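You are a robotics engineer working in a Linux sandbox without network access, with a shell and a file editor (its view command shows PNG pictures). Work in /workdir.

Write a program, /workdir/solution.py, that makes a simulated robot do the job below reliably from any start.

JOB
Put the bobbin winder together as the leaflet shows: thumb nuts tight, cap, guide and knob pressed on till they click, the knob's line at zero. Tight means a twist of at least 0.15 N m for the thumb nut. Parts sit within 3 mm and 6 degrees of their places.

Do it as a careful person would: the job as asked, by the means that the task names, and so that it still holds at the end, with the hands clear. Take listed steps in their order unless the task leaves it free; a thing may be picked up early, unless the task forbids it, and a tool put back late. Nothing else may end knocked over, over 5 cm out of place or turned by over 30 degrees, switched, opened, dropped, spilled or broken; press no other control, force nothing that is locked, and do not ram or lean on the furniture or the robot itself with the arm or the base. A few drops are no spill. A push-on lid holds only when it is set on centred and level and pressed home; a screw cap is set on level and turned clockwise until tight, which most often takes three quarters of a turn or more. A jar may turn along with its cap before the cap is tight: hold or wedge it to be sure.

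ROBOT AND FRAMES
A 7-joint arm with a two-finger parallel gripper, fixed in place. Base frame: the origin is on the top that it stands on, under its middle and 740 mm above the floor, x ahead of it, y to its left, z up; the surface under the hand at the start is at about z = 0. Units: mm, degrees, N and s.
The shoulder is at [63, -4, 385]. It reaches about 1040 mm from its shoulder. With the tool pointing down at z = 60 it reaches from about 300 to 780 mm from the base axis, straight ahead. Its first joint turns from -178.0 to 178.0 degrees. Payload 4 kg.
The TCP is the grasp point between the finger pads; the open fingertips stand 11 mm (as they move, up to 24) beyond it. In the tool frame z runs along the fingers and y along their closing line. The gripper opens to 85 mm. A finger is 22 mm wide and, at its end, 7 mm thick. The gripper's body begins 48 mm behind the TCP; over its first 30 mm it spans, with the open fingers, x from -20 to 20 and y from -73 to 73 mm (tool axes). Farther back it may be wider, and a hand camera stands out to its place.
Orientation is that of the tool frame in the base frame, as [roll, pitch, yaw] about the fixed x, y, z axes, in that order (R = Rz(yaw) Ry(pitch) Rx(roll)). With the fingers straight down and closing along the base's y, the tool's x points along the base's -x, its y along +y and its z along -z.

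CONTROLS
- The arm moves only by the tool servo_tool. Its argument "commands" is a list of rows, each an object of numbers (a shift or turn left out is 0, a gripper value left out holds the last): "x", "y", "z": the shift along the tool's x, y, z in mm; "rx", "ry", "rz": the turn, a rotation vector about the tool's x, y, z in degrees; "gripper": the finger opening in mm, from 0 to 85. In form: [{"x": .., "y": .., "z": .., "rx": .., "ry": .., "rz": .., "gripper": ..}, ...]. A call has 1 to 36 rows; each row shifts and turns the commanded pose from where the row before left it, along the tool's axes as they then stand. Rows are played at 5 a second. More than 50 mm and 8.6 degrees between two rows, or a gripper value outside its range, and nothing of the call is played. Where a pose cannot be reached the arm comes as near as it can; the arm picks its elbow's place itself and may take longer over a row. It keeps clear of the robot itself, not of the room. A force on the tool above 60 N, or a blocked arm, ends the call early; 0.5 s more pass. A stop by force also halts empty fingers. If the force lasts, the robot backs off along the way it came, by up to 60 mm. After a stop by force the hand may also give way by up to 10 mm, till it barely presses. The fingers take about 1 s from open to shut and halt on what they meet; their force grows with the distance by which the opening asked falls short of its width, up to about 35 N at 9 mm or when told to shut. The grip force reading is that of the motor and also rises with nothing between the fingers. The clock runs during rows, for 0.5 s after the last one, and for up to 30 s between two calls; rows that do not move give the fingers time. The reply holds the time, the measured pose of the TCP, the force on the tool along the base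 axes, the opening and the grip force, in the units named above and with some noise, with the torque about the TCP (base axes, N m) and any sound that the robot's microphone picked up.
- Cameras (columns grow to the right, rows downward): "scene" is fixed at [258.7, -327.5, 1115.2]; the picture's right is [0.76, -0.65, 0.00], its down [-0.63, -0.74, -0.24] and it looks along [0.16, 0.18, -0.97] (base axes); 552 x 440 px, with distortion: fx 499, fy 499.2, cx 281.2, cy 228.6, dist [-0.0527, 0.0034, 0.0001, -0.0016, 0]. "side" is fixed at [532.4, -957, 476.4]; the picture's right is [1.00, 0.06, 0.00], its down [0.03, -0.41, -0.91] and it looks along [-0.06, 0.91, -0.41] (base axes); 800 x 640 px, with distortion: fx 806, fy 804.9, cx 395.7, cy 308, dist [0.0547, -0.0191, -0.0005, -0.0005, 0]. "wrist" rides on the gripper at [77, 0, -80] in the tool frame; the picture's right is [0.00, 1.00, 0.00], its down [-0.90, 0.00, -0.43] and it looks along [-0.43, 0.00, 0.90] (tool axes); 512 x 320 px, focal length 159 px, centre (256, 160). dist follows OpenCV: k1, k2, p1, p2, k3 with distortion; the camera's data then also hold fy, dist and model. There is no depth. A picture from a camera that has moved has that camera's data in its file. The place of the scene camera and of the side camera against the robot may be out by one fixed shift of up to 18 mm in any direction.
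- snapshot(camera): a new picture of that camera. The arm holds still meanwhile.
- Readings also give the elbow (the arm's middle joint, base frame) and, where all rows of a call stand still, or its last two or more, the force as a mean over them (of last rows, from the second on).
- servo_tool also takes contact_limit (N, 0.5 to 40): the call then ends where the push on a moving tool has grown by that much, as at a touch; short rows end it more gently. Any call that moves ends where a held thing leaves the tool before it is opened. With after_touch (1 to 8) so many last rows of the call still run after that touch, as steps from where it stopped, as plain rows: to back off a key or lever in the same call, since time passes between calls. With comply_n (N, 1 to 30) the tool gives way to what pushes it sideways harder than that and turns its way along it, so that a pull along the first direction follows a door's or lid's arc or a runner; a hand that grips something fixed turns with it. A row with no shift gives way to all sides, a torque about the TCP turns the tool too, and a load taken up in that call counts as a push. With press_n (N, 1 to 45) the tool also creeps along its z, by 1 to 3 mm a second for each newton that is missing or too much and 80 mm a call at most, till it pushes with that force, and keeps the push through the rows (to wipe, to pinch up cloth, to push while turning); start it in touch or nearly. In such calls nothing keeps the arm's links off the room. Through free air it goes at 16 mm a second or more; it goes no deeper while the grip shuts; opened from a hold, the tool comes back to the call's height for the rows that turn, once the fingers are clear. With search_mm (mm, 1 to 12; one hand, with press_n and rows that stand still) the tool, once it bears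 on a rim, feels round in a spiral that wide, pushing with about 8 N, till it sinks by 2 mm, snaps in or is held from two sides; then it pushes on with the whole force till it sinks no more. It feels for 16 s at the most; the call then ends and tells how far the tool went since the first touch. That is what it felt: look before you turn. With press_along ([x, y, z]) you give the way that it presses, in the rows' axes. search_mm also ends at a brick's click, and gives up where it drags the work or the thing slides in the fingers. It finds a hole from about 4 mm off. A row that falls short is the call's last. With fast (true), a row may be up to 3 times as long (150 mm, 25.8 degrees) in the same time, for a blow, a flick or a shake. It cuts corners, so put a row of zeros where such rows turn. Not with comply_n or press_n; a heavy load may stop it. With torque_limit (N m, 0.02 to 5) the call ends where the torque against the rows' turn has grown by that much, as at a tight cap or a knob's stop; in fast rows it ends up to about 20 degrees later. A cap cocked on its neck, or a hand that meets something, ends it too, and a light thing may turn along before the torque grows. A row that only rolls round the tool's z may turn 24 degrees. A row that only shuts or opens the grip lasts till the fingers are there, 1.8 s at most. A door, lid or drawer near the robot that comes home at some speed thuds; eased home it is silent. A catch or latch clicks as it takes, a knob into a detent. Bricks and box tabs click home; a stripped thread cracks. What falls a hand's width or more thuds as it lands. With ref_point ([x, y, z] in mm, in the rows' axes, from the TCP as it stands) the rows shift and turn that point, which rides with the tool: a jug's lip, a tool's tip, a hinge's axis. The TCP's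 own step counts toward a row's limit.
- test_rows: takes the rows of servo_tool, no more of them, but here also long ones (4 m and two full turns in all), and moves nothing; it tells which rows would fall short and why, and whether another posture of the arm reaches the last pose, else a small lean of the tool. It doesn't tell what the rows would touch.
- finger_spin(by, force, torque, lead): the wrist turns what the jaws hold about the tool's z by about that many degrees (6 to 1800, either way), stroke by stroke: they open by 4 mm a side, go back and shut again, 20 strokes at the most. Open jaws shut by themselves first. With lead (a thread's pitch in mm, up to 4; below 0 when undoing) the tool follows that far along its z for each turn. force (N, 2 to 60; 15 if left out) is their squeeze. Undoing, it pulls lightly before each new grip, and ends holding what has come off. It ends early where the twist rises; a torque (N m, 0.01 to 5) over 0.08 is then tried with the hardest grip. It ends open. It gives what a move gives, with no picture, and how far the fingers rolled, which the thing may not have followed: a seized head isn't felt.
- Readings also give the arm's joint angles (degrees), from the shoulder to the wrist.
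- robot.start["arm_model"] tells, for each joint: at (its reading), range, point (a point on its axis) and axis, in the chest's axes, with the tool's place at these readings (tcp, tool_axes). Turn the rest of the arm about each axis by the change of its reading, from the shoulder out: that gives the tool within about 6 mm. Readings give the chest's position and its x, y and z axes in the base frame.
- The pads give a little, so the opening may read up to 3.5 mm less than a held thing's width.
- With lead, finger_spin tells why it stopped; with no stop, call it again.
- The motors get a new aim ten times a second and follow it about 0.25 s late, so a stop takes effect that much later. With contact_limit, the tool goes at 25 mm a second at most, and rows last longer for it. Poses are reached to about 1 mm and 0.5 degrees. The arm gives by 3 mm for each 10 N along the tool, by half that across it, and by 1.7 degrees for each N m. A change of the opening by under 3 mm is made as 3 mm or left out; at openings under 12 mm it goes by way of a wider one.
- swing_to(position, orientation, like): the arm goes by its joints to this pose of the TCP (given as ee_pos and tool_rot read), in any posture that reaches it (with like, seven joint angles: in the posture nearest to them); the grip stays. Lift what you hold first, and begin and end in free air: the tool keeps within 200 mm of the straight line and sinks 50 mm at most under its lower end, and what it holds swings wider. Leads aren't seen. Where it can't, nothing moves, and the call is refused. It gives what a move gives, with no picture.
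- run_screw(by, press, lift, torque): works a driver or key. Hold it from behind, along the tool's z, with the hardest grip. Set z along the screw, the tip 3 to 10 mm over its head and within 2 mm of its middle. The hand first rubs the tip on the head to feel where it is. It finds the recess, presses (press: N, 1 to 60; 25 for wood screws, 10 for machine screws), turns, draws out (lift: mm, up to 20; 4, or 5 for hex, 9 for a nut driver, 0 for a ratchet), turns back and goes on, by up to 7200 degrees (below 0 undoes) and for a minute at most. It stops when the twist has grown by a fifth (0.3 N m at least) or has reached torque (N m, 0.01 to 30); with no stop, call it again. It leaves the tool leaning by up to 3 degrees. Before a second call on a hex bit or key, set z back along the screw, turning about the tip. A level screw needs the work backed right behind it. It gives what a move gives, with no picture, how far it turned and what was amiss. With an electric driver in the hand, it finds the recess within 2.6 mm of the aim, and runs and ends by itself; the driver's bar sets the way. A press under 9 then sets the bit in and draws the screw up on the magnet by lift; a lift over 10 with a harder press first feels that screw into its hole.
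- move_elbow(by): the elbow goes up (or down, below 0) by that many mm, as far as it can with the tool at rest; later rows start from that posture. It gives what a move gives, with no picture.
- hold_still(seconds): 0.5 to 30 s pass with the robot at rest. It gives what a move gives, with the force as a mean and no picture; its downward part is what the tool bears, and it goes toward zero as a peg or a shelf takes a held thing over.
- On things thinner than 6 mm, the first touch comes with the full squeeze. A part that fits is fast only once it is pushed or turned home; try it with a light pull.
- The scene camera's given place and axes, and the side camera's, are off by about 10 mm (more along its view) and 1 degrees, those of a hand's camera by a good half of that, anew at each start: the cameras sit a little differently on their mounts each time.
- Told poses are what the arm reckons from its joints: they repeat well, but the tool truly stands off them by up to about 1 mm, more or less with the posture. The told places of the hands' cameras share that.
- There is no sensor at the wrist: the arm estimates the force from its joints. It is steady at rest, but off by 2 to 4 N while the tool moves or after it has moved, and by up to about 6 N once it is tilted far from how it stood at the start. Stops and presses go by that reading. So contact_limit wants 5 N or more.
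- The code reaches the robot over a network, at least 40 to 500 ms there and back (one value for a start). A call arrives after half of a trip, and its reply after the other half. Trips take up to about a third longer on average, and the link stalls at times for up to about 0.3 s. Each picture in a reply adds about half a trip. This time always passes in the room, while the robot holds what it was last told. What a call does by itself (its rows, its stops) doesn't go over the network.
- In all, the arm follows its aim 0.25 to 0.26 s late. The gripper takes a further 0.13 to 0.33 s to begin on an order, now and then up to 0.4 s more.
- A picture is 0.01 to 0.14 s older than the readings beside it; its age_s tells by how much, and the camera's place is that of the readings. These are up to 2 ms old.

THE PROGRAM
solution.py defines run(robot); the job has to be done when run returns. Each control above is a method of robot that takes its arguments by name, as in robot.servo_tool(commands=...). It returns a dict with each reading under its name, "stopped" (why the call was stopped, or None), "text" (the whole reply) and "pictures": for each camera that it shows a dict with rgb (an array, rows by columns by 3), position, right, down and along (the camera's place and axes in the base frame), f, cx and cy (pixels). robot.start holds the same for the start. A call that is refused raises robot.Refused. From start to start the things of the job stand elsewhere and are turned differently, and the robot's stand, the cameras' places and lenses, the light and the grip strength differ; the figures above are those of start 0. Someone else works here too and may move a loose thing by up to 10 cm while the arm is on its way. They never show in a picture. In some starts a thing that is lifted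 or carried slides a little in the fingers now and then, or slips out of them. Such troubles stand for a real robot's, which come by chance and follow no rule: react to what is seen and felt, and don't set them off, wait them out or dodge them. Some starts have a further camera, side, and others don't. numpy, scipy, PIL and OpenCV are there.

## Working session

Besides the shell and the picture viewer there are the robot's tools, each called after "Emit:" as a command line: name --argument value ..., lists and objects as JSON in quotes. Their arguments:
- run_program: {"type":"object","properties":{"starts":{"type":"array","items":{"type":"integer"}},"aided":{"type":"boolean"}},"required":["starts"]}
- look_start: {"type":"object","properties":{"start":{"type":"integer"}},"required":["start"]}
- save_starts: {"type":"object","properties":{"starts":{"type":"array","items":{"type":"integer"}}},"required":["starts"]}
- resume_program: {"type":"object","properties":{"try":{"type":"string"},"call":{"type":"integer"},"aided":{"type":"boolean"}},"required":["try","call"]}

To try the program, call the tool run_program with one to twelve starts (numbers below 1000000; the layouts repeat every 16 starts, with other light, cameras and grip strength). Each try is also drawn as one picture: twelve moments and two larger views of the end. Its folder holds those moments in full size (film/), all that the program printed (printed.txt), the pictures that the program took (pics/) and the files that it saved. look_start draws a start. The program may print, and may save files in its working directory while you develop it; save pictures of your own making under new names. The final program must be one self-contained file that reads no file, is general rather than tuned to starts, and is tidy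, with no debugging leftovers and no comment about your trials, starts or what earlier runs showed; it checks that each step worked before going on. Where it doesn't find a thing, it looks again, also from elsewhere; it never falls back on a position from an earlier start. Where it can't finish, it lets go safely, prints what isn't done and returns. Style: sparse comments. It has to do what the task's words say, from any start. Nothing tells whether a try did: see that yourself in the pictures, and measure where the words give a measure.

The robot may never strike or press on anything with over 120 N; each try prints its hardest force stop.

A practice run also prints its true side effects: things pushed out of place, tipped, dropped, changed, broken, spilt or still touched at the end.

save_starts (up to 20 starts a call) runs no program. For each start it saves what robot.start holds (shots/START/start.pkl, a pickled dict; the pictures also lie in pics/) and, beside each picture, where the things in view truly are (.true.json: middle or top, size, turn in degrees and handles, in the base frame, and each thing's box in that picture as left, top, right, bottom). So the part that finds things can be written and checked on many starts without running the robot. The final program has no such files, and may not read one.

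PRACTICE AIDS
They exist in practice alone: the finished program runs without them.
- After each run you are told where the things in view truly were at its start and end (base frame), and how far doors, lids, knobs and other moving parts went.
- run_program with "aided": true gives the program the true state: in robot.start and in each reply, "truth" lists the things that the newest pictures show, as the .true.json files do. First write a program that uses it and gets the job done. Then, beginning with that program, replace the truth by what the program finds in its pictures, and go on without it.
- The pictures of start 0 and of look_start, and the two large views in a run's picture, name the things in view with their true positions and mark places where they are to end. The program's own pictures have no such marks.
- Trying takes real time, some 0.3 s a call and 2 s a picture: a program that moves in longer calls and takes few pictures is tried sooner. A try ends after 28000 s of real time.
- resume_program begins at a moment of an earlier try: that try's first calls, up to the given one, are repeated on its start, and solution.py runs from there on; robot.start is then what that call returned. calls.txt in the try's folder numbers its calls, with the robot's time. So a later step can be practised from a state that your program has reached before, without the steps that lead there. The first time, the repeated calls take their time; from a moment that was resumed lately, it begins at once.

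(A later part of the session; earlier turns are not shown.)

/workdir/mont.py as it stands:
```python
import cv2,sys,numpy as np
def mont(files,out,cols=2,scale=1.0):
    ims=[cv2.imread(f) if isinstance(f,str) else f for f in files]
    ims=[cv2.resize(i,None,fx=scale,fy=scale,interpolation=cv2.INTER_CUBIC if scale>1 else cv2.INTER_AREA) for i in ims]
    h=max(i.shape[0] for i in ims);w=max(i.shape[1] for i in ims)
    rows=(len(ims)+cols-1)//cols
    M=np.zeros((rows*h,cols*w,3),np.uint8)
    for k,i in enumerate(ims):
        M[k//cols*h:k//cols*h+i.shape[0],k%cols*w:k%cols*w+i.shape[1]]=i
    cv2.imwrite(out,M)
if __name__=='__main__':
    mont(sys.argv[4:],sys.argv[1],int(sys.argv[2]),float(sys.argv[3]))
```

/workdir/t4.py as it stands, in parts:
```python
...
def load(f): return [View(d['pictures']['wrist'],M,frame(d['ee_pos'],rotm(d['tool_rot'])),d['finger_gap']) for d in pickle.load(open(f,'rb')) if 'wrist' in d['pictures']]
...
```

```bash
cd /workdir; cat src/f_arm.py src/g_bench.py dev.py x_survey.py
```

```text
# ---------------------------------------------------------------- the arm

class Arm:
    """Kinematics from the robot's own model, for many postures at once."""

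    def __init__(self, start):
        model = start['arm_model']
        chest = frame(start['chest position'], np.array(start['chest axes']).T)
        self.rest, self.limits = np.array(model['at'], float), np.array(model['range'], float)
        self.points = apply(chest, model['point'])
        axes = np.array(model['axis']) @ chest[:3, :3].T
        self.axes = axes / norm(axes, axis=1)[:, None]
        self.tool = chest @ frame(model['tcp'], Rotation.from_matrix(np.array(model['tool_axes']).T).as_matrix())
        self.skew = np.cross(np.eye(3), self.axes[:, None])
        self.foot = self.points[0] * [1, 1, 0]

    def forward(self, joints):
        """Tool poses, and the points and axes of the joints."""
        angles = np.radians(joints - self.rest)[..., None, None]
        turns = np.eye(3) + np.sin(angles) * self.skew + (1 - np.cos(angles)) * (self.skew @ self.skew)
        rotation, shift = np.tile(np.eye(3), (len(joints), 1, 1)), np.zeros((len(joints), 3))
        points, axes = [], []
        for number, (point, axis) in enumerate(zip(self.points, self.axes)):
            points.append(rotation @ point + shift)
            axes.append(rotation @ axis)
            rotation = rotation @ turns[:, number]
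            shift = points[-1] - rotation @ point
        poses = np.tile(np.eye(4), (len(joints), 1, 1))
        poses[:, :3, :3], poses[:, :3, 3] = rotation, shift
        return poses @ self.tool, np.stack(points, 1), np.stack(axes, 1)

    def solve(self, poses, seeds, rounds=25):
        """Joints that reach the poses with the seeds' upper-arm twist, and how far inside their range."""
        joints, free = np.array(seeds, float), [0, 1, 3, 4, 5, 6]
        todo = np.arange(len(joints))
        for _ in range(rounds):
            now, points, axes = self.forward(joints[todo])
            twist = Rotation.from_matrix(poses[todo, :3, :3] @ now[:, :3, :3].transpose(0, 2, 1)).as_rotvec()
            error = np.hstack([(poses[todo, :3, 3] - now[:, :3, 3]) / 300, twist])
            slope = np.concatenate([np.cross(axes, now[:, None, :3, 3] - points) / 300, axes], 2)[:, free]
            step = np.linalg.solve(slope @ slope.transpose(0, 2, 1) + 3e-4 * np.eye(6), slope @ error[..., None])[..., 0]
            step *= np.minimum(1, 0.6 / (abs(step).max(1, keepdims=True) + 1e-9))
            joints[np.ix_(todo, free)] += np.degrees(step)
            todo = todo[abs(error).max(1) > 3e-3]
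            if not len(todo):
                break
        joints = wrap(joints)
        spare = self.spare(joints).min(1)
        spare[todo] = -np.inf
        return joints, spare

    def spare(self, joints):
        return np.minimum(joints - self.limits[:, 0], self.limits[:, 1] - joints)

    def postures(self, poses):
        """For each pose its easiest posture and a cost, which is infinite out of reach."""
        poses, twists = np.array(poses), np.array([0, 30, -30, 60, -60])
        wrists = poses[:, :3, 3] - 310 * poses[:, :3, 2] - self.foot
        bearing = np.degrees(np.arctan2(wrists[:, 1], wrists[:, 0]))
        seeds = np.tile([0.0, 45, 0, 95, 0, 40, 0], (len(poses), len(twists), 1))
        seeds[..., 0], seeds[..., 2] = bearing[:, None] + 0.6 * twists, twists
        seeds, goals = seeds.reshape(-1, 7), np.repeat(poses, len(twists), 0)
        off = self.forward(seeds)[0][:, :3, :3].transpose(0, 2, 1) @ goals[:, :3, :3]
        roll = np.degrees(np.arctan2(off[:, 1, 0] - off[:, 0, 1], off[:, 0, 0] + off[:, 1, 1]))
        seeds[:, 6] = roll * np.sign(self.axes[6] @ self.tool[:3, 2])
        joints, spare = self.solve(goals, seeds)
        flipped = wrap(joints * [1, 1, 1, 1, 1, -1, 1] + [0, 0, 0, 0, 180, 0, 180])
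        joints = np.stack([joints, flipped], 1)
        room = self.spare(joints)
        cost = ((np.maximum(0, 1 - room / [25, 15, 25, 12, 35, 15, 40]) ** 2 * [3, 3, 3, 2, 3, 3, 3]).sum(-1)
                + np.maximum(0, 1 - abs(joints[..., 5]) / 25) + np.maximum(0, 1 - joints[..., 3] / 40) * 3
                + (abs(joints[..., 2]) / 70) ** 2 + (abs(joints[..., 4]) / 130) ** 2)
        usable = (room > [3, 3, 3, 1, 8, 3, 8]).all(-1) & np.isfinite(spare)[:, None] & (joints[..., 3] > 15)
        cost = np.where(usable, cost, np.inf).reshape(len(poses), -1)
        best, rows = cost.argmin(1), np.arange(len(poses))
        return joints.reshape(len(poses), -1, 7)[rows, best], cost[rows, best]


def box_distances(points, boxes):
    low, high = boxes[:, ::2].astype(np.float32), boxes[:, 1::2].astype(np.float32)
    points = points.astype(np.float32)[:, None]
    outside = np.maximum(np.maximum(low - points, points - high), 0)
    return np.sqrt((outside ** 2).sum(-1).min(0, initial=1e6))


class Space:
    """What the hand and the arm have to keep clear of."""
    MARGINS = np.array([1.5] * 4 + [4] * 4 + [6, 6, 8, 8, 8, 10])

    def __init__(self, arm, things):
        self.arm = arm
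        self.points = np.vstack([apply(pose, shape.skin()) for shape, pose in things] + [np.full((1, 3), 1e4)])
        own = norm((self.points - arm.foot)[:, :2], axis=1) < 60
        self.tall = self.points[(self.points[:, 2] > 90) & ~own]

    def room(self, tool, gap, load=None):
        """Distance to spare round the hand; load is a held shape with its pose in the tool's frame."""
        boxes = hand_boxes(gap)
        near = self.points[(abs(self.points - apply(tool, [0, 0, -70])) < 210).all(1)]
        local = (near - tool[:3, 3]) @ tool[:3, :3]
        lowest = tool[2, 3] + np.minimum(boxes[:, ::2] * tool[2, :3], boxes[:, 1::2] * tool[2, :3]).sum(1)
        lowest[:2] += 10
        room = (np.minimum(box_distances(local, boxes), lowest) - self.MARGINS).min()
        if load is not None:
            shape, pose = load
            bounds = np.stack([shape.corners.min(0), shape.corners.max(0)], 1).reshape(1, 6)
            floor = apply(tool @ pose, shape.corners)[:, 2].min()
            room = min(room, box_distances(apply(inv(pose), local), bounds)[0] - 2, floor - 2)
        return room

    def arm_room(self, tool, joint_points):
        chain = [*joint_points[[1, 3, 5]], apply(tool, [0, 0, -190])]
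        room = np.inf
        for a, b, radius in zip(chain, chain[1:], (60, 60, 55)):
            share = np.clip((self.tall - a) @ (b - a) / ((b - a) @ (b - a)), 0, 1)
            room = min(room, norm(self.tall - a - share[:, None] * (b - a), axis=1).min() - radius, b[2] - radius)
        return room

    def room_along(self, poses, gap, load=None):
        room = np.inf
        for a, b in zip(poses, poses[1:]):
            for tool in between(a, b, 12, 5, True):
                room = min(room, self.room(tool, gap, load))
                if room < 0:
                    return room
        return room

    def swing_is_free(self, route, gap, load):
        """Whether the arm can go by its joints through these postures, with a berth between the ends."""
        joints = np.vstack([np.linspace(a, b, int((abs(b - a) * [4, 4, 3, 3, 2, 2, 1]).sum() / 8) + 2)
                            for a, b in zip(route, route[1:])])
        tools, points, _ = self.arm.forward(joints)
        gone = np.r_[0, np.cumsum(norm(np.diff(tools[:, :3, 3], axis=0), axis=1))]
        ends = [min(0, self.room(tools[i], gap, load)) for i in (0, -1)]
        berth = np.minimum(np.minimum(ends[0] + 0.3 * gone, ends[1] + 0.3 * (gone[-1] - gone)) - 3, 30)
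        order = np.argsort(tools[:, 2, 3])
        return all(min(self.room(tools[i], gap, load), self.arm_room(tools[i], points[i])) >= berth[i] for i in order)


def between(start, end, step, angle, with_start=False):
    """Poses on the straight way from start to end."""
    shift, twist = end[:3, 3] - start[:3, 3], turn_of(end[:3, :3] @ start[:3, :3].T)
    count = int(max(norm(shift) / step, norm(twist) / angle)) + 1
    return [nudged(start, np.r_[shift, twist] * i / count) for i in range(0 if with_start else 1, count + 1)]


def rows_through(poses):
    steps = [inv(a) @ b for a, b in zip(poses, poses[1:])]
    return [dict(zip(('x', 'y', 'z', 'rx', 'ry', 'rz'), map(float, np.r_[s[:3, 3], turn_of(s)]))) for s in steps]


class Hand:
    """The robot's controls, with its latest readings."""

    def __init__(self, robot):
        self.robot, self.arm = robot, Arm(robot.start)
        self.mount = np.eye(4)
        self.note(robot.start)
        self.lens = inv(self.tool) @ camera_pose(robot.start['pictures']['wrist'])

    def note(self, reply):
        self.reply = reply
        self.tool = frame(reply['ee_pos'], Rotation.from_euler('xyz', reply['tool_rot'], degrees=True).as_matrix())
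        self.joints, self.gap = np.array(reply['joint angles'], float), reply['finger_gap']
        self.force = np.array(reply['contact_force'], float)

    def call(self, name, **arguments):
        self.note(getattr(self.robot, name)(**arguments))
        return self.reply['stopped']

    def wait(self, seconds=0.5):
        self.call('hold_still', seconds=seconds)

    def look(self):
        self.wait()
        picture = self.robot.snapshot(camera='wrist')['pictures']['wrist']
        return View(picture, self.mount, self.tool, self.gap)

    def grip(self, opening):
        self.call('servo_tool', commands=[{'gripper': float(opening)}])

    def glide(self, *poses, step=25.0, **limits):
        """Moves on straight lines through the poses; returns why it stopped early, or None."""
        path = [self.tool]
        for pose in poses:
            path += between(path[-1], pose, step, 6)
        rows = rows_through(path)
        for first in range(0, len(rows), 36):
            stopped = self.call('servo_tool', commands=rows[first:first + 36], **limits)
            if stopped:
                return stopped
        return None

    def settle(self, pose, tolerance=0.15):
        for _ in range(3):
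            self.wait()
            off = inv(self.tool) @ pose
            if norm(off[:3, 3]) < tolerance and norm(turn_of(off)) < 0.3:
                break
            self.glide(pose)

    def routes(self, goal):
        """Ways to a posture: direct, or lifted at either end, shortest first."""
        ends = np.array([self.joints, goal])
        lifted = []
        for joints, tool in zip(ends, self.arm.forward(ends)[0]):
            out = (tool[:3, 3] - self.arm.foot) * [1, 1, 0]
            inward = out * (420 / norm(out) - 1)
            poses = np.array([shifted(tool, rise * UP + pull * inward)
                              for rise, pull in ((70, 0), (150, 0), (150, 0.5), (250, 0.2), (250, 0.8), (380, 0.8))])
            found, spare = self.arm.solve(poses, np.tile(joints, (len(poses), 1)))
            found = found[(spare > 2) & (abs(found - joints).max(1) < 100) & (poses[:, 2, 3] < 560)]
            lifted.append([[]] + [[q] for q in found] + [[joints - [0, lean, 0, 0, 0, 0, 0]] for lean in (15, 30)])
        routes = [[ends[0], *a, *b, goal] for a in lifted[0] for b in lifted[1]]
        return sorted(routes, key=lambda r: abs(np.diff(r, axis=0))[:, :6].max(1).sum() + 10 * len(r))

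    def swing(self, pose, joints):
        angles = Rotation.from_matrix(pose[:3, :3]).as_euler('xyz', degrees=True)
        stopped = self.call('swing_to', position=pose[:3, 3].tolist(), orientation=angles.tolist(), like=joints.tolist())
        if stopped:
            raise Trouble(f'the arm was stopped on its way: {stopped}')

    def travel(self, pose, joints, space, load=None):
        """Swings to the pose by a free route."""
        refusals = 0
        for route in self.routes(joints):
            if not space.swing_is_free([self.joints, *route[1:]], self.gap, load):
                continue
            try:
                for stop in route[1:]:
                    legs = int(abs(stop - self.joints)[:6].max() / 60) + 1
                    for leg in np.linspace(self.joints, stop, legs + 1)[1:]:
                        self.swing(pose if np.allclose(leg, joints) else self.arm.forward(leg[None])[0][0], leg)
                return
            except self.robot.Refused:
                refusals += 1
                if refusals == 2:
                    break
        raise Trouble('no free way there')
# ---------------------------------------------------------------- what is where

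class Part:
    """A loose thing, with the kinds that it could be and the finest grain at which it was seen."""

    def __init__(self, options, grain, lift=6.0):
        self.options, self.grain, self.lift = options, grain, lift
        self.kind = max(options, key=lambda kind: options[kind][0])

    @property
    def pose(self):
        return self.options[self.kind][1]

    @property
    def centre(self):
        return apply(self.pose, self.kind.centre)


class Bench:
    """The bench and the things on it, as last seen."""

    def __init__(self):
        self.outline = self.housing = self.leaflet = self.rack = None
        self.parts, self.mounted = [], []

    def widen(self, views):
        known = [] if self.outline is None else [self.outline]
        self.outline = hull(np.vstack(known + [wood_seen(view) for view in views]))

    def fixtures(self):
        things = [(STAND, np.eye(4)), (HOUSING, self.housing), (LEAFLET, self.leaflet), (RACK, self.rack)]
        return ([(shape, pose) for shape, pose in things if pose is not None]
                + [(kind.shape, self.housing @ pose) for kind, pose in self.mounted])

    def things(self, without=None):
        return self.fixtures() + [(part.kind.shape, part.pose) for part in self.parts if part is not without]

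    def stock_rack(self):
        for name, places in PEGS.items():
            self.parts += [Part({KINDS[name]: (0.8, self.rack @ frame([x, 0, 24]))}, 0, lift=10) for x in places]
        self.parts.append(Part({KINDS['mast']: (0.8, self.rack @ frame([0, 0, 13.5]))}, 0, lift=30))

    def scan(self, views, held=()):
        """Brings the loose parts up to date with these views."""
        for view in sorted(views, key=lambda view: view.eye[2]):
            screens = self.fixtures() + list(held)
            doubted = []
            for part in list(self.parts):
                core = apply(part.pose, part.kind.core)
                if part.kind.name == 'mast' or not view.shows(core, self.things(part) + list(held), 6, 0).all():
                    continue
                if view.grain(part.centre) < 3 and view.share(view.wood, core) > 0.5:
                    self.parts.remove(part)
                elif view.grain(part.centre) < 0.65 * part.grain:
                    doubted.append(part)
            known = screens + [(part.kind.shape, part.pose) for part in self.parts if part not in doubted]
            for colour, pixel, area in blobs(view, known, self.outline):
                options = identify(view, views, colour, pixel, area, known)
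                if options and max(score for score, _ in options.values()) > 0.4:
                    part = Part(options, view.grain(view.on_level(pixel, 0)))
                    self.admit(part, doubted)
            for part in doubted:
                part.grain = view.grain(part.centre)

    def admit(self, part, doubted):
        """Adds a part, unless a better explanation has its place."""
        def score(one):
            return max(score for score, _ in one.options.values()) * (0.6 if one in doubted else 1)

        rivals = [other for other in self.parts if norm(other.centre - part.centre) < 0.4 * (other.kind.width + part.kind.width) + 4]
        if all(score(part) > score(other) for other in rivals):
            self.parts = [other for other in self.parts if other not in rivals] + [part]

    def choose(self, wanted):
        """Shares the parts out among the kinds still wanted, and returns those for the first."""
        scores = np.array([[part.options.get(kind, (0,))[0] for part in self.parts] + [0] for kind in wanted])
        chosen = []
        for row, column in zip(*linear_sum_assignment(scores, maximize=True)):
            if scores[row, column] > 0.3:
                self.parts[column].kind = wanted[row]
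                chosen += [self.parts[column]] if wanted[row] is wanted[0] else []
        return chosen
import glob,pickle
import numpy as np, cv2
np.set_printoptions(precision=2,suppress=True,linewidth=200)
def source(): return '\n\n'.join(open(f).read() for f in sorted(glob.glob('/workdir/src/*.py')))
exec(compile(source(),'lib','exec'))
from mont import mont
def draw(view,items,scale=3,crop=None,others=()):
    im=cv2.resize(view.rgb[...,::-1].astype(np.uint8),None,fx=scale,fy=scale,interpolation=cv2.INTER_CUBIC)
    for shape,pose in items:
        o=Outline(view,shape,pose,others,1.5)
        if not len(o.points): continue
        t,w=o.find(pose,1); m=abs(o.misses(pose,t))
        for u,ww,mm in zip((o.pixels(pose)+.5)*scale-.5,w,m):
            cv2.circle(im,(int(u[0]*16),int(u[1]*16)),12,(0,255,0) if ww>0 and mm<.6 else (0,0,255),-1,cv2.LINE_AA,4)
    if crop is not None:
        u=view.project(np.array(crop[0],float)); h=crop[1]
        im=cv2.getRectSubPix(im,(2*h*scale,2*h*scale),tuple(float(a) for a in (np.round(u)*scale)))
    return im
def fit_dims(make,p0,data,sig=None,reaches=(3,2,1.5,1,1,1),verbose=True):
    """make(params, k)-> (shape,pose) for data item k=(view,others)"""
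    names=list(p0); x=np.array([p0[n] for n in names],float); x0=x.copy()
    for reach in reaches:
        A=[];B=[];Wt=[]
        for k,(v,oth) in enumerate(data):
            sh,pose=make(dict(zip(names,x)),k); o=Outline(v,sh,pose,oth,1.5)
            if len(o.points)<4: continue
            t,w=o.find(pose,reach); r=o.misses(pose,t); eye=apply(inv(pose),v.eye)
            def segs(s): return [(p.low,p.high) for p in s.pieces],s.marks
            # express each point by its nearest model segment
            def allsegs(s):
                a=[];b=[]
                for p in s.pieces:
                    a+=[p.high,p.low,p.low]; b+=[np.roll(p.high,-1,0),p.high,np.roll(p.low,-1,0)]
                for m in s.marks: a.append(m); b.append(np.roll(m,-1,0))
                return np.vstack(a),np.vstack(b)
            a,b=allsegs(sh); d=b-a; s=np.clip(((o.points[:,None]-a)*d).sum(-1)/np.maximum((d*d).sum(-1),1e-9),0,1)
            i=norm(a+s[...,None]*d-o.points[:,None],axis=-1).argmin(1); s=s[np.arange(len(i)),i][:,None]
            J=[]
            for j in range(len(x)):
                y=x.copy(); y[j]+=.05; s2,p2=make(dict(zip(names,y)),k); a,b=allsegs(s2)
                J.append((((v.project(apply(p2,a[i]*(1-s)+b[i]*s))-t)*o.normals).sum(1)-r)/.05)
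            A.append(np.array(J).T);B.append(r);Wt.append(w)
        A=np.vstack(A);B=np.concatenate(B);Wt=np.concatenate(Wt); dx=np.zeros(len(x))
        for _ in range(5):
            w=Wt/(1+((B+A@dx)/(.3*reach))**2); H=A.T@(w[:,None]*A)+np.eye(len(x))*.05
            dx=-np.linalg.solve(H,A.T@(w*B)+.05*(x-x0))
        x+=dx
    sd=np.sqrt(np.diag(inv(H)))*.3
    if verbose: print(' '.join(f'{n}={a:.2f}({s:.2f})' for n,a,s in zip(names,x,sd)),'| q %.2f med %.2f'%(np.mean((Wt>0)&(abs(B)<.6)),np.median(abs(B[Wt>0]))))
    return dict(zip(names,x))
import sys
sys.path.insert(0,'/workdir')
from dev import *
def run(robot):
    h=Hand(robot); space=Space(h.arm,[(STAND,np.eye(4))]); out=[]
    h.glide(shifted(h.tool,[0,0,max(0,400-h.tool[2,3])]))
    az=[-95,-52,-9,34,77]
    if h.tool[1,3]>0: az=az[::-1]
    for a in az:
        R=pointing_down(a,30); p=h.arm.foot+turn([0,0,a])@[430,0,370]
        pose=frame(p,R); q,c=h.arm.postures([pose])
        try: h.travel(pose,q[0],space)
        except Trouble as e: print(a,e); continue
        h.wait(); pic=robot.snapshot(camera='wrist')['pictures']['wrist']; out.append((pic,h.tool,h.gap))
    sc=robot.snapshot(camera='scene')['pictures']['scene']
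    pickle.dump((out,sc),open('survey.pkl','wb'))
```

View /workdir/start0/pics/000_scene.png

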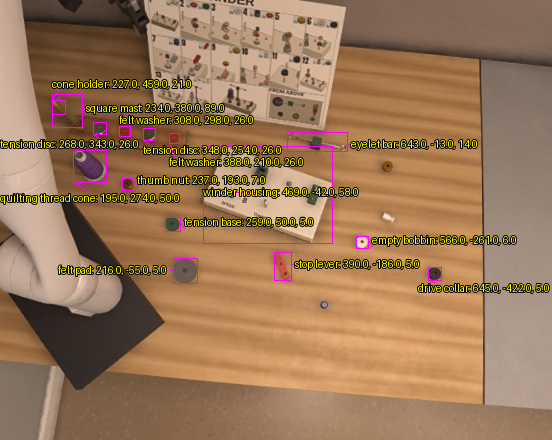

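```bash
cd /workdir; cat t10.py t13.py tr.py mont.py xl.py; ls runs v | head -120; cat shots/0/pics/*scene.true.json | head -c 3500
```

```text
from dev import *
from tr import things
import time
def survey(s,run='008'):
    out,sc=pickle.load(open(f'runs/{run}_start{s}/survey.pkl','rb'))
    st=pickle.load(open(f'shots/{s}/start.pkl','rb')); w=wood_tint(tint_of(st['pictures']['wrist']['rgb']))
    V=[View(p,np.eye(4),t,g,w) for p,t,g in out]
    return V,hull(np.vstack([wood_seen(v) for v in V])),w
if __name__=='__main__':
  ims=[]
  for s in range(1,13):
    V,B,w=survey(s); t=time.time(); H=find_housing(V,B); t1=time.time(); L=find_leaflet(V,B,H); t2=time.time()
    T=[t for t in things(s) if t['name']=='winder housing'][0]
    print(s,w,H[:2,3]-T['centre'][:2],wrap(heading(H[:,0])-T['yaw']).round(),None if L is None else (L[:2,3],heading(L[:,0]).round()),round(t1-t,1),round(t2-t1,1),np.array(cv2.minAreaRect(B.astype(np.float32))[1]))
    if L is not None:
        v=max(V,key=lambda v:Outline(v,LEAFLET,L).share); ims.append(draw(v,[(HOUSING,H),(LEAFLET,L)],1))
  mont(ims,'v/a.png',4,.95)
from t10 import *
import sys
NAMES={'tension base':'base','felt washer':'washer','tension disc':'disc','tension spring':'spring','stop lever':'lever','drive collar':'collar','empty bobbin':'bobbin','felt pad':'pad','cone holder':'holder','quilting thread cone':'cone','square mast':'mast','eyelet bar':'bar','thumb nut':'nut'}
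def report(b,s):
    T=things(s%16); used=set(); bad=[]
    for st in STEPS: pass
    b.choose([st.kind for st in STEPS])
    for t in T:
        if t['name'] not in NAMES: continue
        d=[norm(apply(p.pose,p.kind.shape.middle)[:2]-t['centre'][:2]) for p in b.parts]; k=int(np.argmin(d)); p=b.parts[k]
        if d[k]>20: bad.append('MISS '+NAMES[t['name']]); continue
        used.add(k)
        if p.kind.name!=NAMES[t['name']] or p.pose[2,2]<.9: bad.append(f"{NAMES[t['name']]}->{p.kind.name}/{p.pose[2,2]:.0f} "+str({k.name:round(float(v[0]),2) for k,v in p.options.items()}))
    print('  bad',bad); print('  rest',[(p.kind.name,round(float(p.options[p.kind][0]),2),int(round(p.pose[2,2])),*p.centre[:2].round().astype(int).tolist()) for k,p in enumerate(b.parts) if k not in used], 'min score %.2f'%min(b.parts[k].options[b.parts[k].kind][0] for k in used))
if __name__=='__main__':
  ims=[]
  for s in map(int,sys.argv[1:]):
    V,B,w=survey(s); b=Bench(); b.widen(V); b.housing=find_housing(V,B); b.housing=refine(V,HOUSING,b.housing,(5,5,0,0,0,2),reaches=(3,2,2))[0]; b.leaflet=find_leaflet(V,B,b.housing)
    t=time.time(); b.rack=find_rack(V,B,b.fixtures()); b.stock_rack(); t1=time.time(); b.scan(V); print(s,round(t1-t,1),round(time.time()-t1,1)); report(b,s)
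import json,glob,pickle
def things(s):
    out={}
    for f in sorted(glob.glob(f'shots/{s}/pics/*.true.json')):
        for t in json.load(open(f))['things']:
            out[(t['name'],tuple(t['centre']))]=t
    return list(out.values())
if __name__=='__main__':
    from collections import defaultdict
    D=defaultdict(list)
    for s in range(16):
        d=pickle.load(open(f'shots/{s}/start.pkl','rb'))
        print(s,d['ee_pos'],d['tool_rot'],d['joint angles'],d['chest position'],list(d['pictures']))
        for t in things(s): D[t['name']].append((s,t))
    for n,l in D.items():
        print(n, set(tuple(t['size']) for s,t in l), set(t['tilt'] for s,t in l), set(tuple(t['foot_top_z']) for s,t in l), set(k for s,t in l for k in t))
        print('   ',' '.join(f"{s}:({t['centre'][0]:.0f},{t['centre'][1]:.0f},{t['yaw']:.0f})" for s,t in l))
import cv2,sys,numpy as np
def mont(files,out,cols=2,scale=1.0):
    ims=[cv2.imread(f) if isinstance(f,str) else f for f in files]
    ims=[cv2.resize(i,None,fx=scale,fy=scale,interpolation=cv2.INTER_CUBIC if scale>1 else cv2.INTER_AREA) for i in ims]
    h=max(i.shape[0] for i in ims);w=max(i.shape[1] for i in ims)
    rows=(len(ims)+cols-1)//cols
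    M=np.zeros((rows*h,cols*w,3),np.uint8)
    for k,i in enumerate(ims):
        M[k//cols*h:k//cols*h+i.shape[0],k%cols*w:k%cols*w+i.shape[1]]=i
    cv2.imwrite(out,M)
if __name__=='__main__':
    mont(sys.argv[4:],sys.argv[1],int(sys.argv[2]),float(sys.argv[3]))
import numpy as np, cv2, pickle, time, os
from scipy.spatial.transform import Rotation as Ro
np.set_printoptions(precision=2,suppress=True,linewidth=200)
def rotm(rpy): return Ro.from_euler('xyz',rpy,degrees=True).as_matrix()
def rv(v): return Ro.from_rotvec(np.radians(v)).as_matrix()
def down(yaw,tilt=0):
    return rv([0,0,yaw])@np.diag([-1.,1,-1])@rv([0,tilt,0])
CAM=np.array([77.,0,-80]); CAMR=np.array([[0,1,0],[-.9026,0,-.4305],[-.4305,0,.9026]]).T
class X:
    def __init__(s,robot):
        s.r=robot; s.last=robot.start; s.shots=[]
    @property
    def p(s): return np.array(s.last['ee_pos'],float)
    @property
    def R(s): return rotm(s.last['tool_rot'])
    def call(s,name,**k):
        s.last=getattr(s.r,name)(**k); return s.last
    def rows(s,p,R,step=45,ang=8,p0=None,R0=None):
        p0=s.p if p0 is None else p0; R0=s.R if R0 is None else R0
        w=Ro.from_matrix(R0.T@R).as_rotvec(degrees=True)
        n=int(max(1,np.ceil(np.linalg.norm(p-p0)/step),np.ceil(np.linalg.norm(w)/ang)))
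        out=[]
        for i in range(n):
            d=(R0@rv(w*i/n)).T@(p-p0)/n
            out.append(dict(x=d[0],y=d[1],z=d[2],rx=w[0]/n,ry=w[1]/n,rz=w[2]/n))
        return [{k:float(v) for k,v in r.items()} for r in out]
    def go(s,p,R=None,grip=None,step=45,**k):
        p=np.array(p,float); R=s.R if R is None else R
        rows=s.rows(p,R,step)
        if grip is not None: rows[0]['gripper']=grip
        for i in range(0,len(rows),36): s.call('servo_tool',commands=rows[i:i+36],**k)
        e=s.p-p; a=Ro.from_matrix(R.T@s.R).as_rotvec(degrees=True)
        print('go',p,'err',e,a,s.last['stopped'],'F',s.last['contact_force'],'t',s.last['time'])
        return s.last
    def snap(s,tag='',cam='wrist'):
        r=s.r.snapshot(camera=cam); d=dict(s.last); d.update(r); d['tag']=tag; s.shots.append(d); return r['pictures'][cam]
    def save(s,name):
        pickle.dump(s.shots,open(name,'wb'))

class Arm:
    def __init__(s,start):
        m=start['arm_model']; o=np.array(start['chest position'])
        s.at=np.array(m['at']); s.lim=np.array(m['range']); s.pt=np.array(m['point'])+o
        s.ax=np.array(m['axis']); s.ax/=np.linalg.norm(s.ax,axis=1)[:,None]
        s.tcp=np.array(m['tcp'])+o; s.R=Ro.from_matrix(np.array(m['tool_axes']).T).as_matrix()
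    def fk(s,q):
        Rs=Ro.from_rotvec(s.ax*np.radians(q-s.at)[:,None]).as_matrix()
        R=np.eye(3);t=np.zeros(3);P=[];A=[]
        for r,p,a in zip(Rs,s.pt,s.ax):
            P.append(R@p+t);A.append(R@a); t=t+R@(p-r@p); R=R@r
        return R@s.tcp+t,R@s.R,np.array(P),np.array(A)
    def ik(s,p,R,q):
        q=np.array(q,float); free=[0,1,3,4,5,6]
        for i in range(60):
            a,B,P,A=s.fk(q); e=np.r_[(p-a)/300,Ro.from_matrix(R@B.T).as_rotvec()]
            if abs(e).max()<1e-3: return (q+180)%360-180
            J=np.r_[np.cross(A,a-P).T/300,A.T][:,free]
            d=np.linalg.solve(J.T@J+1e-3*np.eye(6),J.T@e); q[free]+=np.degrees(d*min(1,.5/abs(d).max()))
    def best(s,p,R,q0=None):
        w=p-R[:,2]*310; az=np.degrees(np.arctan2(w[1],w[0]-60)); out=[]
        for q3 in (0,25,-25,50,-50):
            q=s.ik(p,R,[az+q3*.5,40,q3,90,0,50,0])
            if q is None: continue
            for qq in (q,(q*[1,1,1,1,1,-1,1]+[0,0,0,0,180,0,180]+180)%360-180):
                m=np.minimum(qq-s.lim[:,0],s.lim[:,1]-qq)
                if m.min()>2: out.append((abs(q3)*.3+(np.maximum(0,20-m)).sum()*2+max(0,20-abs(qq[5]))*2+(0 if q0 is None else abs(qq-q0).max()*.1)+abs(qq[4])*.1,qq))
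        return min(out,key=lambda a:a[0])[1] if out else None
def swing(x,p,R):
    if not hasattr(x,'arm'): x.arm=Arm(x.r.start)
    p=np.array(p,float); q0=np.array(x.last['joint angles']); q=x.arm.best(p,R,q0); t=x.last['time']
    if q is None: print('no ik',p); return False
    try: x.call('swing_to',position=p.tolist(),orientation=Ro.from_matrix(R).as_euler('xyz',degrees=True).tolist(),like=q.tolist())
    except x.r.Refused as e: print('refused',e); return False
    print('swing',p.round(),'dq',abs(q-q0).max().round(),'dist',np.linalg.norm(p-x.arm.fk(q0)[0]).round(),'dt',round(x.last['time']-t,1),'err',x.p-p,'qerr',abs(q-x.last['joint angles']).max().round(1),x.last['stopped'])
    return True
runs:
002_start7
004_start0
005_start0
006_start0
007_start0
008_start1
008_start10
008_start11
008_start12
008_start2
008_start3
008_start4
008_start5
008_start6
008_start7
008_start8
008_start9

v:
a.png
b.png
c.png
scene.png
wrist.png
{"time_s": 0.0, "things": [{"name": "winder housing", "centre": [469.0, -42.0, 58.0], "size": [260.0, 140.0, 116.0], "yaw": -60.0, "tilt": 0, "foot_top_z": [0.0, 116.0], "box": [203, 146, 332, 243]}, {"name": "tension base", "centre": [259.0, 50.0, 5.0], "size": [33.0, 33.0, 10.0], "yaw": 10.0, "tilt": 0, "foot_top_z": [0.0, 10.0], "box": [165, 217, 180, 231]}, {"name": "felt washer", "centre": [308.0, 298.0, 26.0], "size": [25.0, 25.0, 3.0], "yaw": -48.0, "tilt": 0, "foot_top_z": [24.0, 27.0], "box": [119, 126, 130, 136]}, {"name": "tension disc", "centre": [268.0, 343.0, 26.0], "size": [30.0, 30.0, 3.0], "yaw": -48.0, "tilt": 0, "foot_top_z": [24.0, 27.0], "box": [93, 122, 106, 134]}, {"name": "tension disc", "centre": [348.0, 254.0, 26.0], "size": [30.0, 30.0, 3.0], "yaw": -48.0, "tilt": 0, "foot_top_z": [24.0, 27.0], "box": [143, 128, 155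, 140]}, {"name": "felt washer", "centre": [388.0, 210.0, 26.0], "size": [25.0, 25.0, 3.0], "yaw": -48.0, "tilt": 0, "foot_top_z": [24.0, 27.0], "box": [169, 133, 179, 143]}, {"name": "tension spring", "centre": [93.0, 229.0, 8.0], "size": [20.0, 20.0, 16.0], "yaw": -38.0, "tilt": 0, "foot_top_z": [0.0, 16.0]}, {"name": "stop lever", "centre": [390.0, -186.0, 5.0], "size": [63.0, 16.0, 10.0], "yaw": 74.0, "tilt": 0, "foot_top_z": [0.0, 10.0], "box": [274, 252, 291, 280]}, {"name": "drive collar", "centre": [645.0, -422.0, 5.0], "size": [29.0, 29.0, 10.0], "yaw": 98.0, "tilt": 0, "foot_top_z": [0.0, 10.0], "box": [428, 267, 441, 280]}, {"name": "empty bobbin", "centre": [566.0, -261.0, 6.0], "size": [25.0, 25.0, 11.0], "yaw": -62.0, "tilt": 0, "foot_top_z": [0.0, 11.0], "box": [356, 236, 368, 248]}, {"name": "felt pad", "centre": [216.0, -55.0, 5.0], "size": [54.0, 54.0, 9.0], "yaw": -105.0, "tilt": 0, "foot_top_z": [0.0, 9.0], "box": [173, 258, 197, 283]}, {"name": "cone holder", "centre": [227.0, 459.0, 21.0], "size": [27.0, 27.0, 42.0], "yaw": -94.0, "tilt": 0, "foot_top_z": [0.0, 42.0], "box": [52, 100, 65, 114]}, {"name": "quilting thread cone", "centre": [195.0, 274.0, 50.0], "size": [52.0, 50.0, 100.0], "yaw": 43.0, "tilt": 0, "foot_top_z": [0.0, 100.0], "box": [73, 150, 106, 182]}, {"name": "square mast", "centre": [234.0, 380.0, 89.0], "size": [12.0, 12.0, 150.0], "yaw": -48.0, "tilt": 0, "foot_top_z": [14.0, 164.0], "box": [52, 94, 82, 127]}, {"name": "eyelet bar", "centre": [643.0, -13.0, 14.0], "size": [149.0, 22.0, 27.0], "yaw": -55.0, "tilt": 0, "foot_top_z": [0.0, 27.0], "box": [287, 132, 347, 151]}, {"name": "thumb nut", "centre": [237.0, 193.0, 7.0], "size": [25.0, 25.0, 14.0], "yaw": 100.0, "tilt": 0, "foot_top_z": [0.0, 14.0], "box": [122, 178, 133, 190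]}]}
```

```bash
cd /workdir; ls runs/004_start0/pics runs/005_start0/pics runs/006_start0/pics runs/007_start0/pics | grep -v json; cat runs/006_start0/printed.txt | head -50
```

```text
runs/004_start0/pics:
000_scene.png
000_side.png
000_wrist.png
002_wrist.png

runs/005_start0/pics:
000_scene.png
000_side.png
000_wrist.png
002_wrist.png
005_wrist.png
008_wrist.png
010_wrist.png
012_wrist.png
014_wrist.png
017_wrist.png
019_wrist.png
021_wrist.png
023_wrist.png
026_wrist.png

runs/006_start0/pics:
000_scene.png
000_side.png
000_wrist.png
005_wrist.png
009_wrist.png
012_wrist.png
016_wrist.png
019_wrist.png
024_wrist.png
028_wrist.png
031_wrist.png
035_wrist.png
039_wrist.png
042_wrist.png
046_wrist.png
049_wrist.png
053_wrist.png
057_wrist.png
060_wrist.png
064_wrist.png
067_wrist.png
070_wrist.png
074_wrist.png
077_wrist.png
081_wrist.png
085_wrist.png
088_wrist.png
092_wrist.png
096_wrist.png
099_wrist.png
103_wrist.png
109_wrist.png
112_wrist.png
116_wrist.png
119_wrist.png
122_wrist.png
126_wrist.png
133_wrist.png
139_wrist.png
146_wrist.png
152_wrist.png
157_wrist.png
163_wrist.png
168_wrist.png
174_wrist.png
180_wrist.png
185_wrist.png
191_wrist.png
196_wrist.png
202_wrist.png
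207_wrist.png
213_wrist.png
218_wrist.png
224_wrist.png
229_wrist.png
236_wrist.png

runs/007_start0/pics:
000_scene.png
000_side.png
000_wrist.png
007_side.png
010_side.png
015_side.png
019_side.png
025_wrist.png
037_wrist.png
049_wrist.png
061_wrist.png
073_wrist.png
088_wrist.png
095_wrist.png
101_wrist.png
108_wrist.png
114_wrist.png
120_wrist.png
126_wrist.png
134_wrist.png
140_wrist.png
145_wrist.png
151_wrist.png
157_wrist.png
163_wrist.png
168_wrist.png
174_wrist.png
180_wrist.png
186_wrist.png
192_wrist.png
200_wrist.png
205_wrist.png
211_wrist.png
223_wrist.png
231_wrist.png
236_wrist.png
242_wrist.png
time: 7.8
ee_pos: [419.7, 100.2, 329.4]
tool_rot: [-179.8, -0.1, 14.9]
contact_force: [0.1, -0.4, 1.9]
moment: [-0.04, 0.12, -0.07]
finger_gap: 85.2
gripper_force: 0.0
joint angles: [3.9, 14.4, -14.1, 105.4, 3.8, 60.6, -4.5]
elbow: [163.0, 1.0, 793.1]
chest position: [0.2, -0.1, 384.9]
chest axes: [[1.0, 0.0, 0.0], [0.0, 1.0, 0.0], [0.0, 0.0, 1.0]]
go [491.01 -42.   175.6 ] err [ 0.29 -0.6   0.7 ] [-0.2  0.1 -0.3] None F [0.2, 1.0, 2.4] t 9.5
   q [-10.3, 34.6, -6.7, 107.2, 6.5, 38.3, 0.0] 
go [484.57 -57.57 175.6 ] err [-0.07 -0.83 -0.1 ] [-0.3 -0.   0.1] None F [0.8, 0.2, 1.2] t 12.7
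   q [-3.6, 34.1, 6.1, 108.1, -5.2, 38.2, -32.3] 
go [469.   -64.01 175.6 ] err [-0.5  -0.09 -0.2 ] [0.1 0.  0.2] None F [-0.3, 1.1, 1.6] t 15.7
   q [4.0, 33.4, 18.6, 111.6, -16.8, 37.6, -64.9] 
go [453.43 -57.57 175.6 ] err [ 0.57  0.57 -0.2 ] [-0.2 -0.2  0.2] None F [-0.1, -0.2, 0.3] t 18.8
   q [13.5, 33.9, 31.3, 114.7, -27.9, 38.9, -99.3] 
go [447.74 -47.7  175.6 ] err [-0.74 -0.5   0.1 ] [0.1 0.1 0.2] None F [-0.4, 0.9, 0.9] t 21.5
   q [20.2, 34.9, 39.0, 116.4, -33.8, 40.3, -124.5] 
go [447.2 -48.3 175.8] err [ 0.6  0.2 -0.4] [-0.  -0.   0.2] None F [-0.4, 0.0, 0.6] t 26.2
go [484.57 -26.43 175.6 ] err [-0.87  0.13 -0.3 ] [-0.1 -0.2 -0.2] None F [0.4, 0.9, 1.0] t 29.6
   q [-17.1, 35.7, -19.6, 108.3, 18.4, 39.1, 31.6] 
go [469.   -19.98 175.6 ] err [ 0.1  -0.12 -0.1 ] [-0.2 -0.2  0.1] None F [0.2, -0.1, 1.9] t 32.7
   q [-24.7, 36.9, -31.6, 111.1, 29.5, 40.0, 64.9] 
go [453.43 -26.43 175.6 ] err [-0.13 -0.07 -0.1 ] [-0.1  0.  -0.3] None F [0.3, -0.3, 1.6] t 35.7
   q [-33.9, 39.6, -43.8, 113.6, 40.1, 43.0, 100.9] 
go [485.94 -71.35 182.95] err [0.26 0.25 0.65] [ 0.27  0.1  -0.36] None F [-0.9, 1.0, 2.0] t 38.4
   q [-46.9, 56.4, -49.3, 87.3, 21.5, 68.2, 117.0] 
go [439.65 -58.94 182.95] err [ 0.25  0.24 -0.85] [0.16 0.1  0.72] None F [0.4, 0.6, 1.9] t 42.6
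   q [-53.1, 33.0, -37.2, 132.9, -10.0, 4.3, 62.6] 
go [452.06 -12.65 182.95] err [-0.66  0.75  0.15] [0.16 0.2  0.09] None F [-0.9, 0.1, 0.6] t 47.1
   q [12.3, 30.3, -6.5, 125.4, -120.9, -32.9, 49.3] 
go [498.35 -25.06 182.95] err [-0.05  0.26  0.15] [-0.16  0.4  -0.09] None F [0.7, -0.1, 0.6] t 51.4
   q [-1.0, 48.9, -9.3, 81.4, -162.6, -74.8, 15.4] 
go [407.11 -77.73 167.38] err [-0.21  0.63 -0.18] [ 0.07 -0.   -0.09] None F [-1.1, 0.2, 1.1] t 54.5
   q [-56.0, 34.0, -39.1, 134.4, -141.1, -7.5, 16.0] 
go [ 504.73 -103.89  167.38] err [-0.13  0.29 -0.38] [ 0.5 -0.2  0. ] None F [-0.5, 0.9, 2.3] t 58.7
   q [-54.5, 69.3, -71.1, 85.6, -133.6, -76.5, 100.6] 
go [530.89  -6.27 167.38] err [-0.49 -0.43 -0.08] [-0.17 -0.    0.09] None F [-1.4, -0.1, 1.2] t 63.0
   q [-26.2, 73.7, -75.4, 78.2, -115.4, -98.7, 161.8] 
go [433.27  19.89 167.38] err [ 55.03 -14.69   0.12] [17.41 -0.22 48.47] None F [0.4, -0.5, 1.5] t 66.2
   q [-25.5, 87.3, -97.8, 97.7, -95.2, -117.5, 175.3] 
go [428.75  27.71 150.47] err [ 57.14 -22.11  16.83] [  8.34 -18.59  50.59] None F [1.2, 0.2, 1.2] t 68.2
   q [-25.8, 87.2, -98.0, 98.7, -95.2, -117.2, 175.2] 
go [468.75 -41.58 150.47] err [15.75 46.98 16.73] [  8.34 -18.57  50.12] None F [0.8, 0.1, 1.4] t 70.3
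   q [-25.8, 87.2, -98.0, 99.1, -95.3, -117.1, 175.3] 
go [ 508.75 -110.86  150.47] err [-24.75 115.46  17.83] [  8.34 -18.57  50.12] None F [0.0, -0.9, 1.1] t 72.3
   q [-26.0, 87.1, -98.0, 99.3, -95.4, -117.2, 175.3] 
```

```bash
cd /workdir; python mont.py v/a.png 2 1.5 runs/006_start0/pics/009_wrist.png runs/006_start0/pics/039_wrist.png runs/007_start0/pics/025_wrist.png runs/007_start0/pics/061_wrist.png runs/007_start0/pics/088_wrist.png runs/007_start0/pics/134_wrist.png && echo ok
```

```text
ok
```

View /workdir/v/a.png

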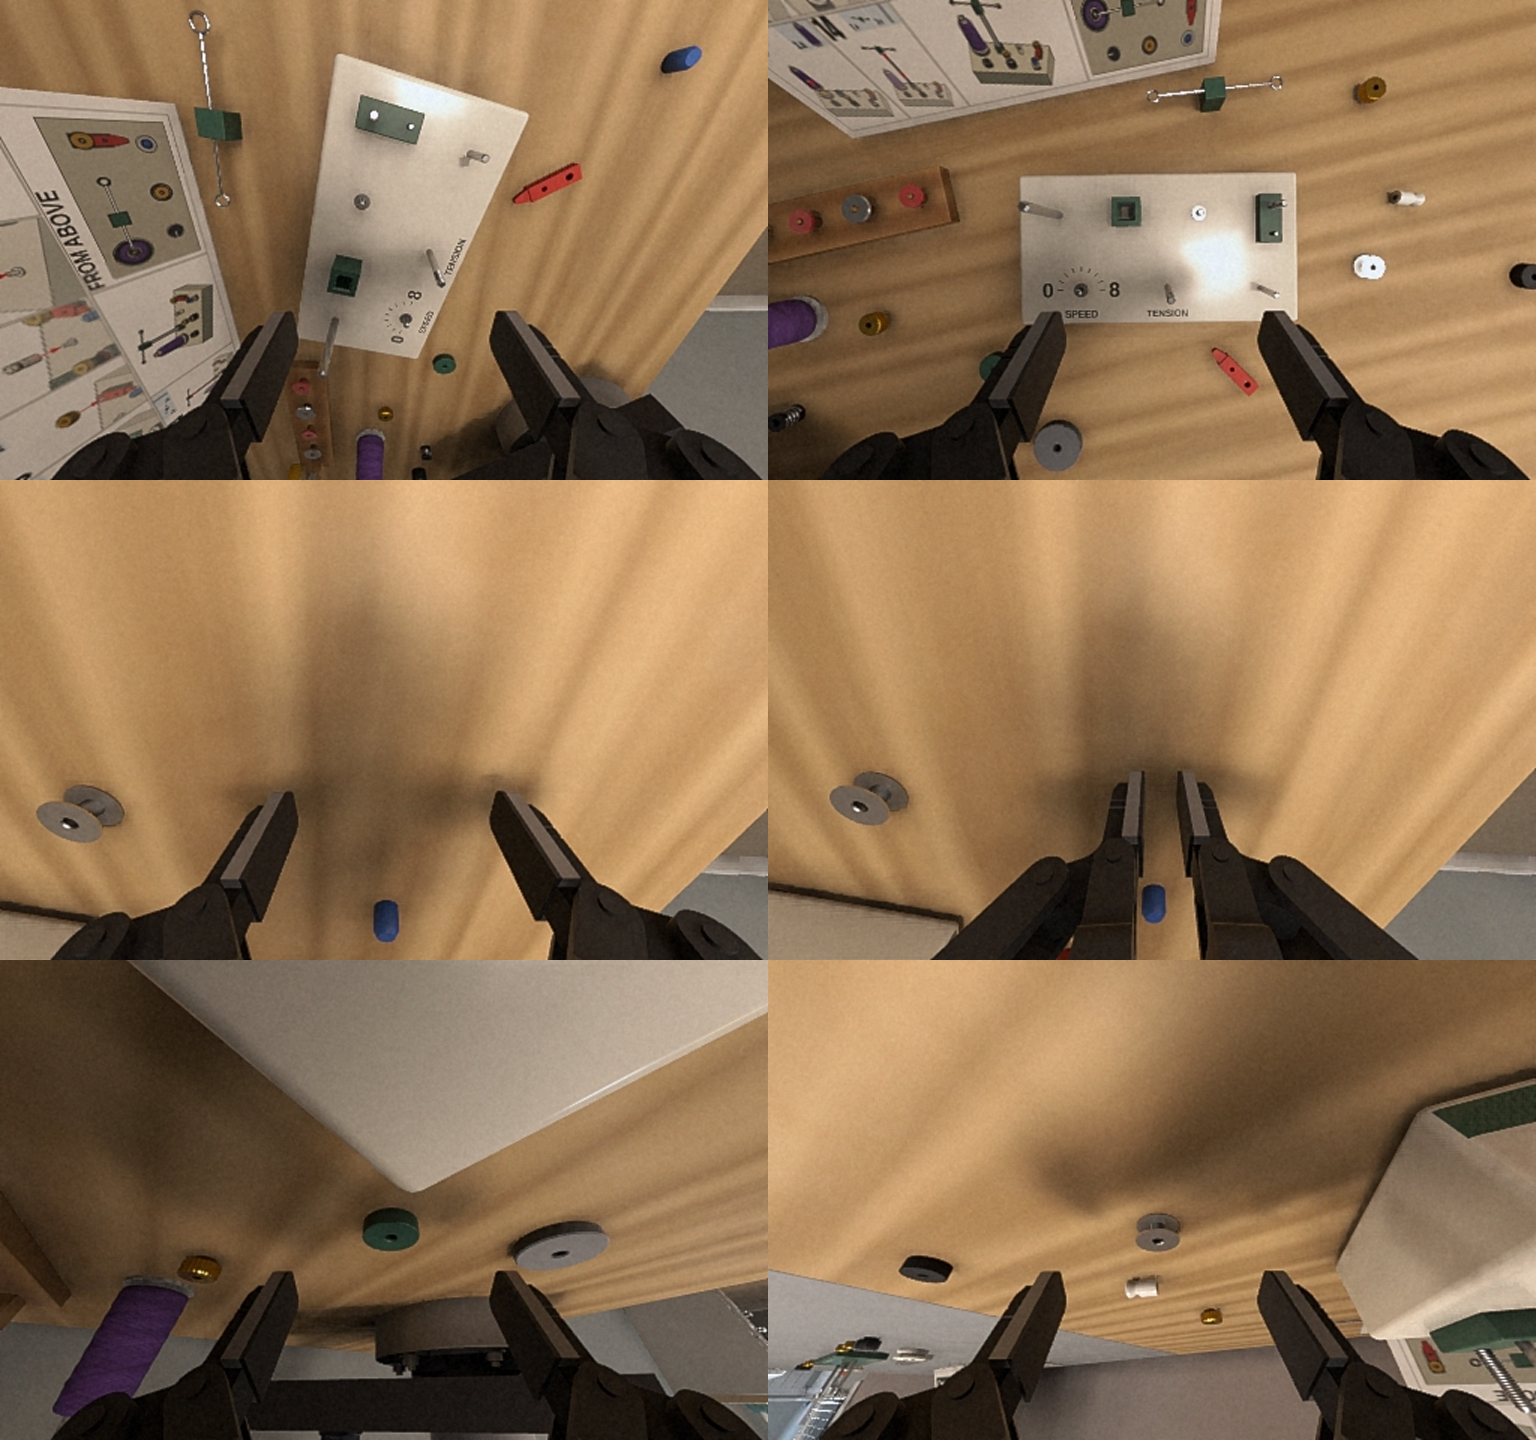

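```bash
cd /workdir; df -h . | tail -1; cat runs/007_start0/pics/025_wrist.json; echo; head -20 runs/007_start0/calls.txt; ls runs/007_start0; du -sh runs/007_start0; python - <<'E'
import pickle
for s in range(16):
    d=pickle.load(open(f'shots/{s}/start.pkl','rb')); print(s,d['ee_pos'],d['tool_rot'],d['elbow'],d['finger_gap'])
print(d.keys()); print(d['arm_model'])
E
```

```text
/dev/vda        252G  1.8G   80G   3% /
{"position": [538.7, -429.3, 101.7], "right": [-0.6404, -0.768, 0.001], "down": [-0.6928, 0.5782, 0.431], "along": [-0.3317, 0.2753, -0.9023], "f": 159.1, "cx": 256.0, "cy": 160.0, "age_s": 0.043}
1 9.8 s swing_to
2 14.0 s swing_to
3 14.9 s servo_tool
4 16.0 s hold_still
5 16.1 s snapshot
6 18.5 s servo_tool
7 19.6 s hold_still
8 19.7 s snapshot
9 25.1 s swing_to
10 26.9 s servo_tool
11 28.0 s hold_still
12 28.1 s snapshot
13 29.9 s servo_tool
14 31.0 s hold_still
15 31.1 s snapshot
16 34.2 s swing_to
17 36.0 s servo_tool
18 37.0 s servo_tool
19 38.1 s hold_still
20 38.2 s snapshot
calls.txt
close.pkl
film
film.png
pics
printed.txt
solution.py
36M	runs/007_start0
0 [435.5, 324.9, 322.4] [180.0, 0.1, -179.9] [235.9, 112.9, 749.8] 85.2
1 [538.3, 76.4, 296.2] [180.0, 0.0, 180.0] [304.0, -104.9, 712.1] 85.1
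2 [530.5, -119.0, 347.7] [180.0, 0.0, 180.0] [279.2, 50.2, 741.1] 85.1
3 [352.1, -332.9, 297.9] [-180.0, 0.0, -179.9] [175.9, -128.1, 768.9] 85.1
4 [537.9, -80.4, 346.7] [-180.0, 0.1, -179.9] [273.9, 70.0, 740.1] 85.1
5 [495.2, -224.6, 335.9] [-180.0, 0.0, 179.9] [267.8, -33.0, 749.1] 85.3
6 [540.4, 61.0, 280.4] [-180.0, 0.1, -180.0] [316.1, -134.9, 690.9] 85.2
7 [338.8, 424.8, 274.0] [180.0, 0.0, 180.0] [212.2, 179.0, 733.9] 85.2
8 [533.1, 256.0, 336.5] [-180.0, 0.0, -179.9] [309.0, 49.0, 720.8] 85.1
9 [474.8, 310.9, 275.7] [-179.9, 0.0, -180.0] [275.0, 114.9, 727.9] 85.0
10 [465.4, -5.5, 329.0] [179.9, -0.1, 179.9] [223.9, -187.9, 723.0] 85.0
11 [373.3, 358.5, 283.0] [180.0, 0.0, -180.0] [213.9, 139.1, 751.0] 85.1
12 [507.4, -194.4, 315.4] [-179.9, 0.0, -179.9] [284.1, -6.0, 741.2] 85.3
13 [143.1, -436.6, 304.4] [179.9, 0.0, 179.9] [95.1, -167.9, 768.9] 85.3
14 [499.8, -213.3, 358.0] [180.0, 0.0, 179.9] [263.9, -24.1, 752.0] 85.1
15 [503.1, -205.6, 313.2] [180.0, 0.0, 180.0] [284.9, -12.0, 740.1] 85.2
dict_keys(['stopped', 'text', 'time', 'ee_pos', 'tool_rot', 'contact_force', 'moment', 'finger_gap', 'gripper_force', 'joint angles', 'elbow', 'chest position', 'chest axes', 'pictures', 'arm_model'])
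{'at': [-1.31, 31.81, 38.09, 86.86, -20.44, 68.39, -137.2], 'range': [[-175.0, 175.0], [-126.0, 126.0], [-175.0, 175.0], [2.0, 145.0], [-175.0, 175.0], [-117.0, 117.0], [-175.0, 175.0]], 'point': [[60.0, 0.0, -128.3], [59.9, -5.4, 0.0], [170.6, -14.3, 178.8], [284.9, -11.9, 355.5], [430.6, -138.6, 276.8], [503.0, -205.4, 237.8], [503.1, -205.4, 70.4]], 'axis': [[0.0, 0.0, 1.0], [0.0229, 0.9997, 0.0], [-0.527, 0.0121, -0.8498], [0.5421, 0.7748, -0.3252], [-0.6824, 0.6318, 0.3678], [0.6792, 0.7339, -0.0005], [0.0, 0.0007, 1.0]], 'slides': [False, False, False, False, False, False, False], 'tcp': [503.1, -205.5, -71.7], 'tool_axes': [[-1.0, -0.0003, 0.0], [-0.0003, 1.0, -0.0007], [0.0, -0.0007, -1.0]]}
```

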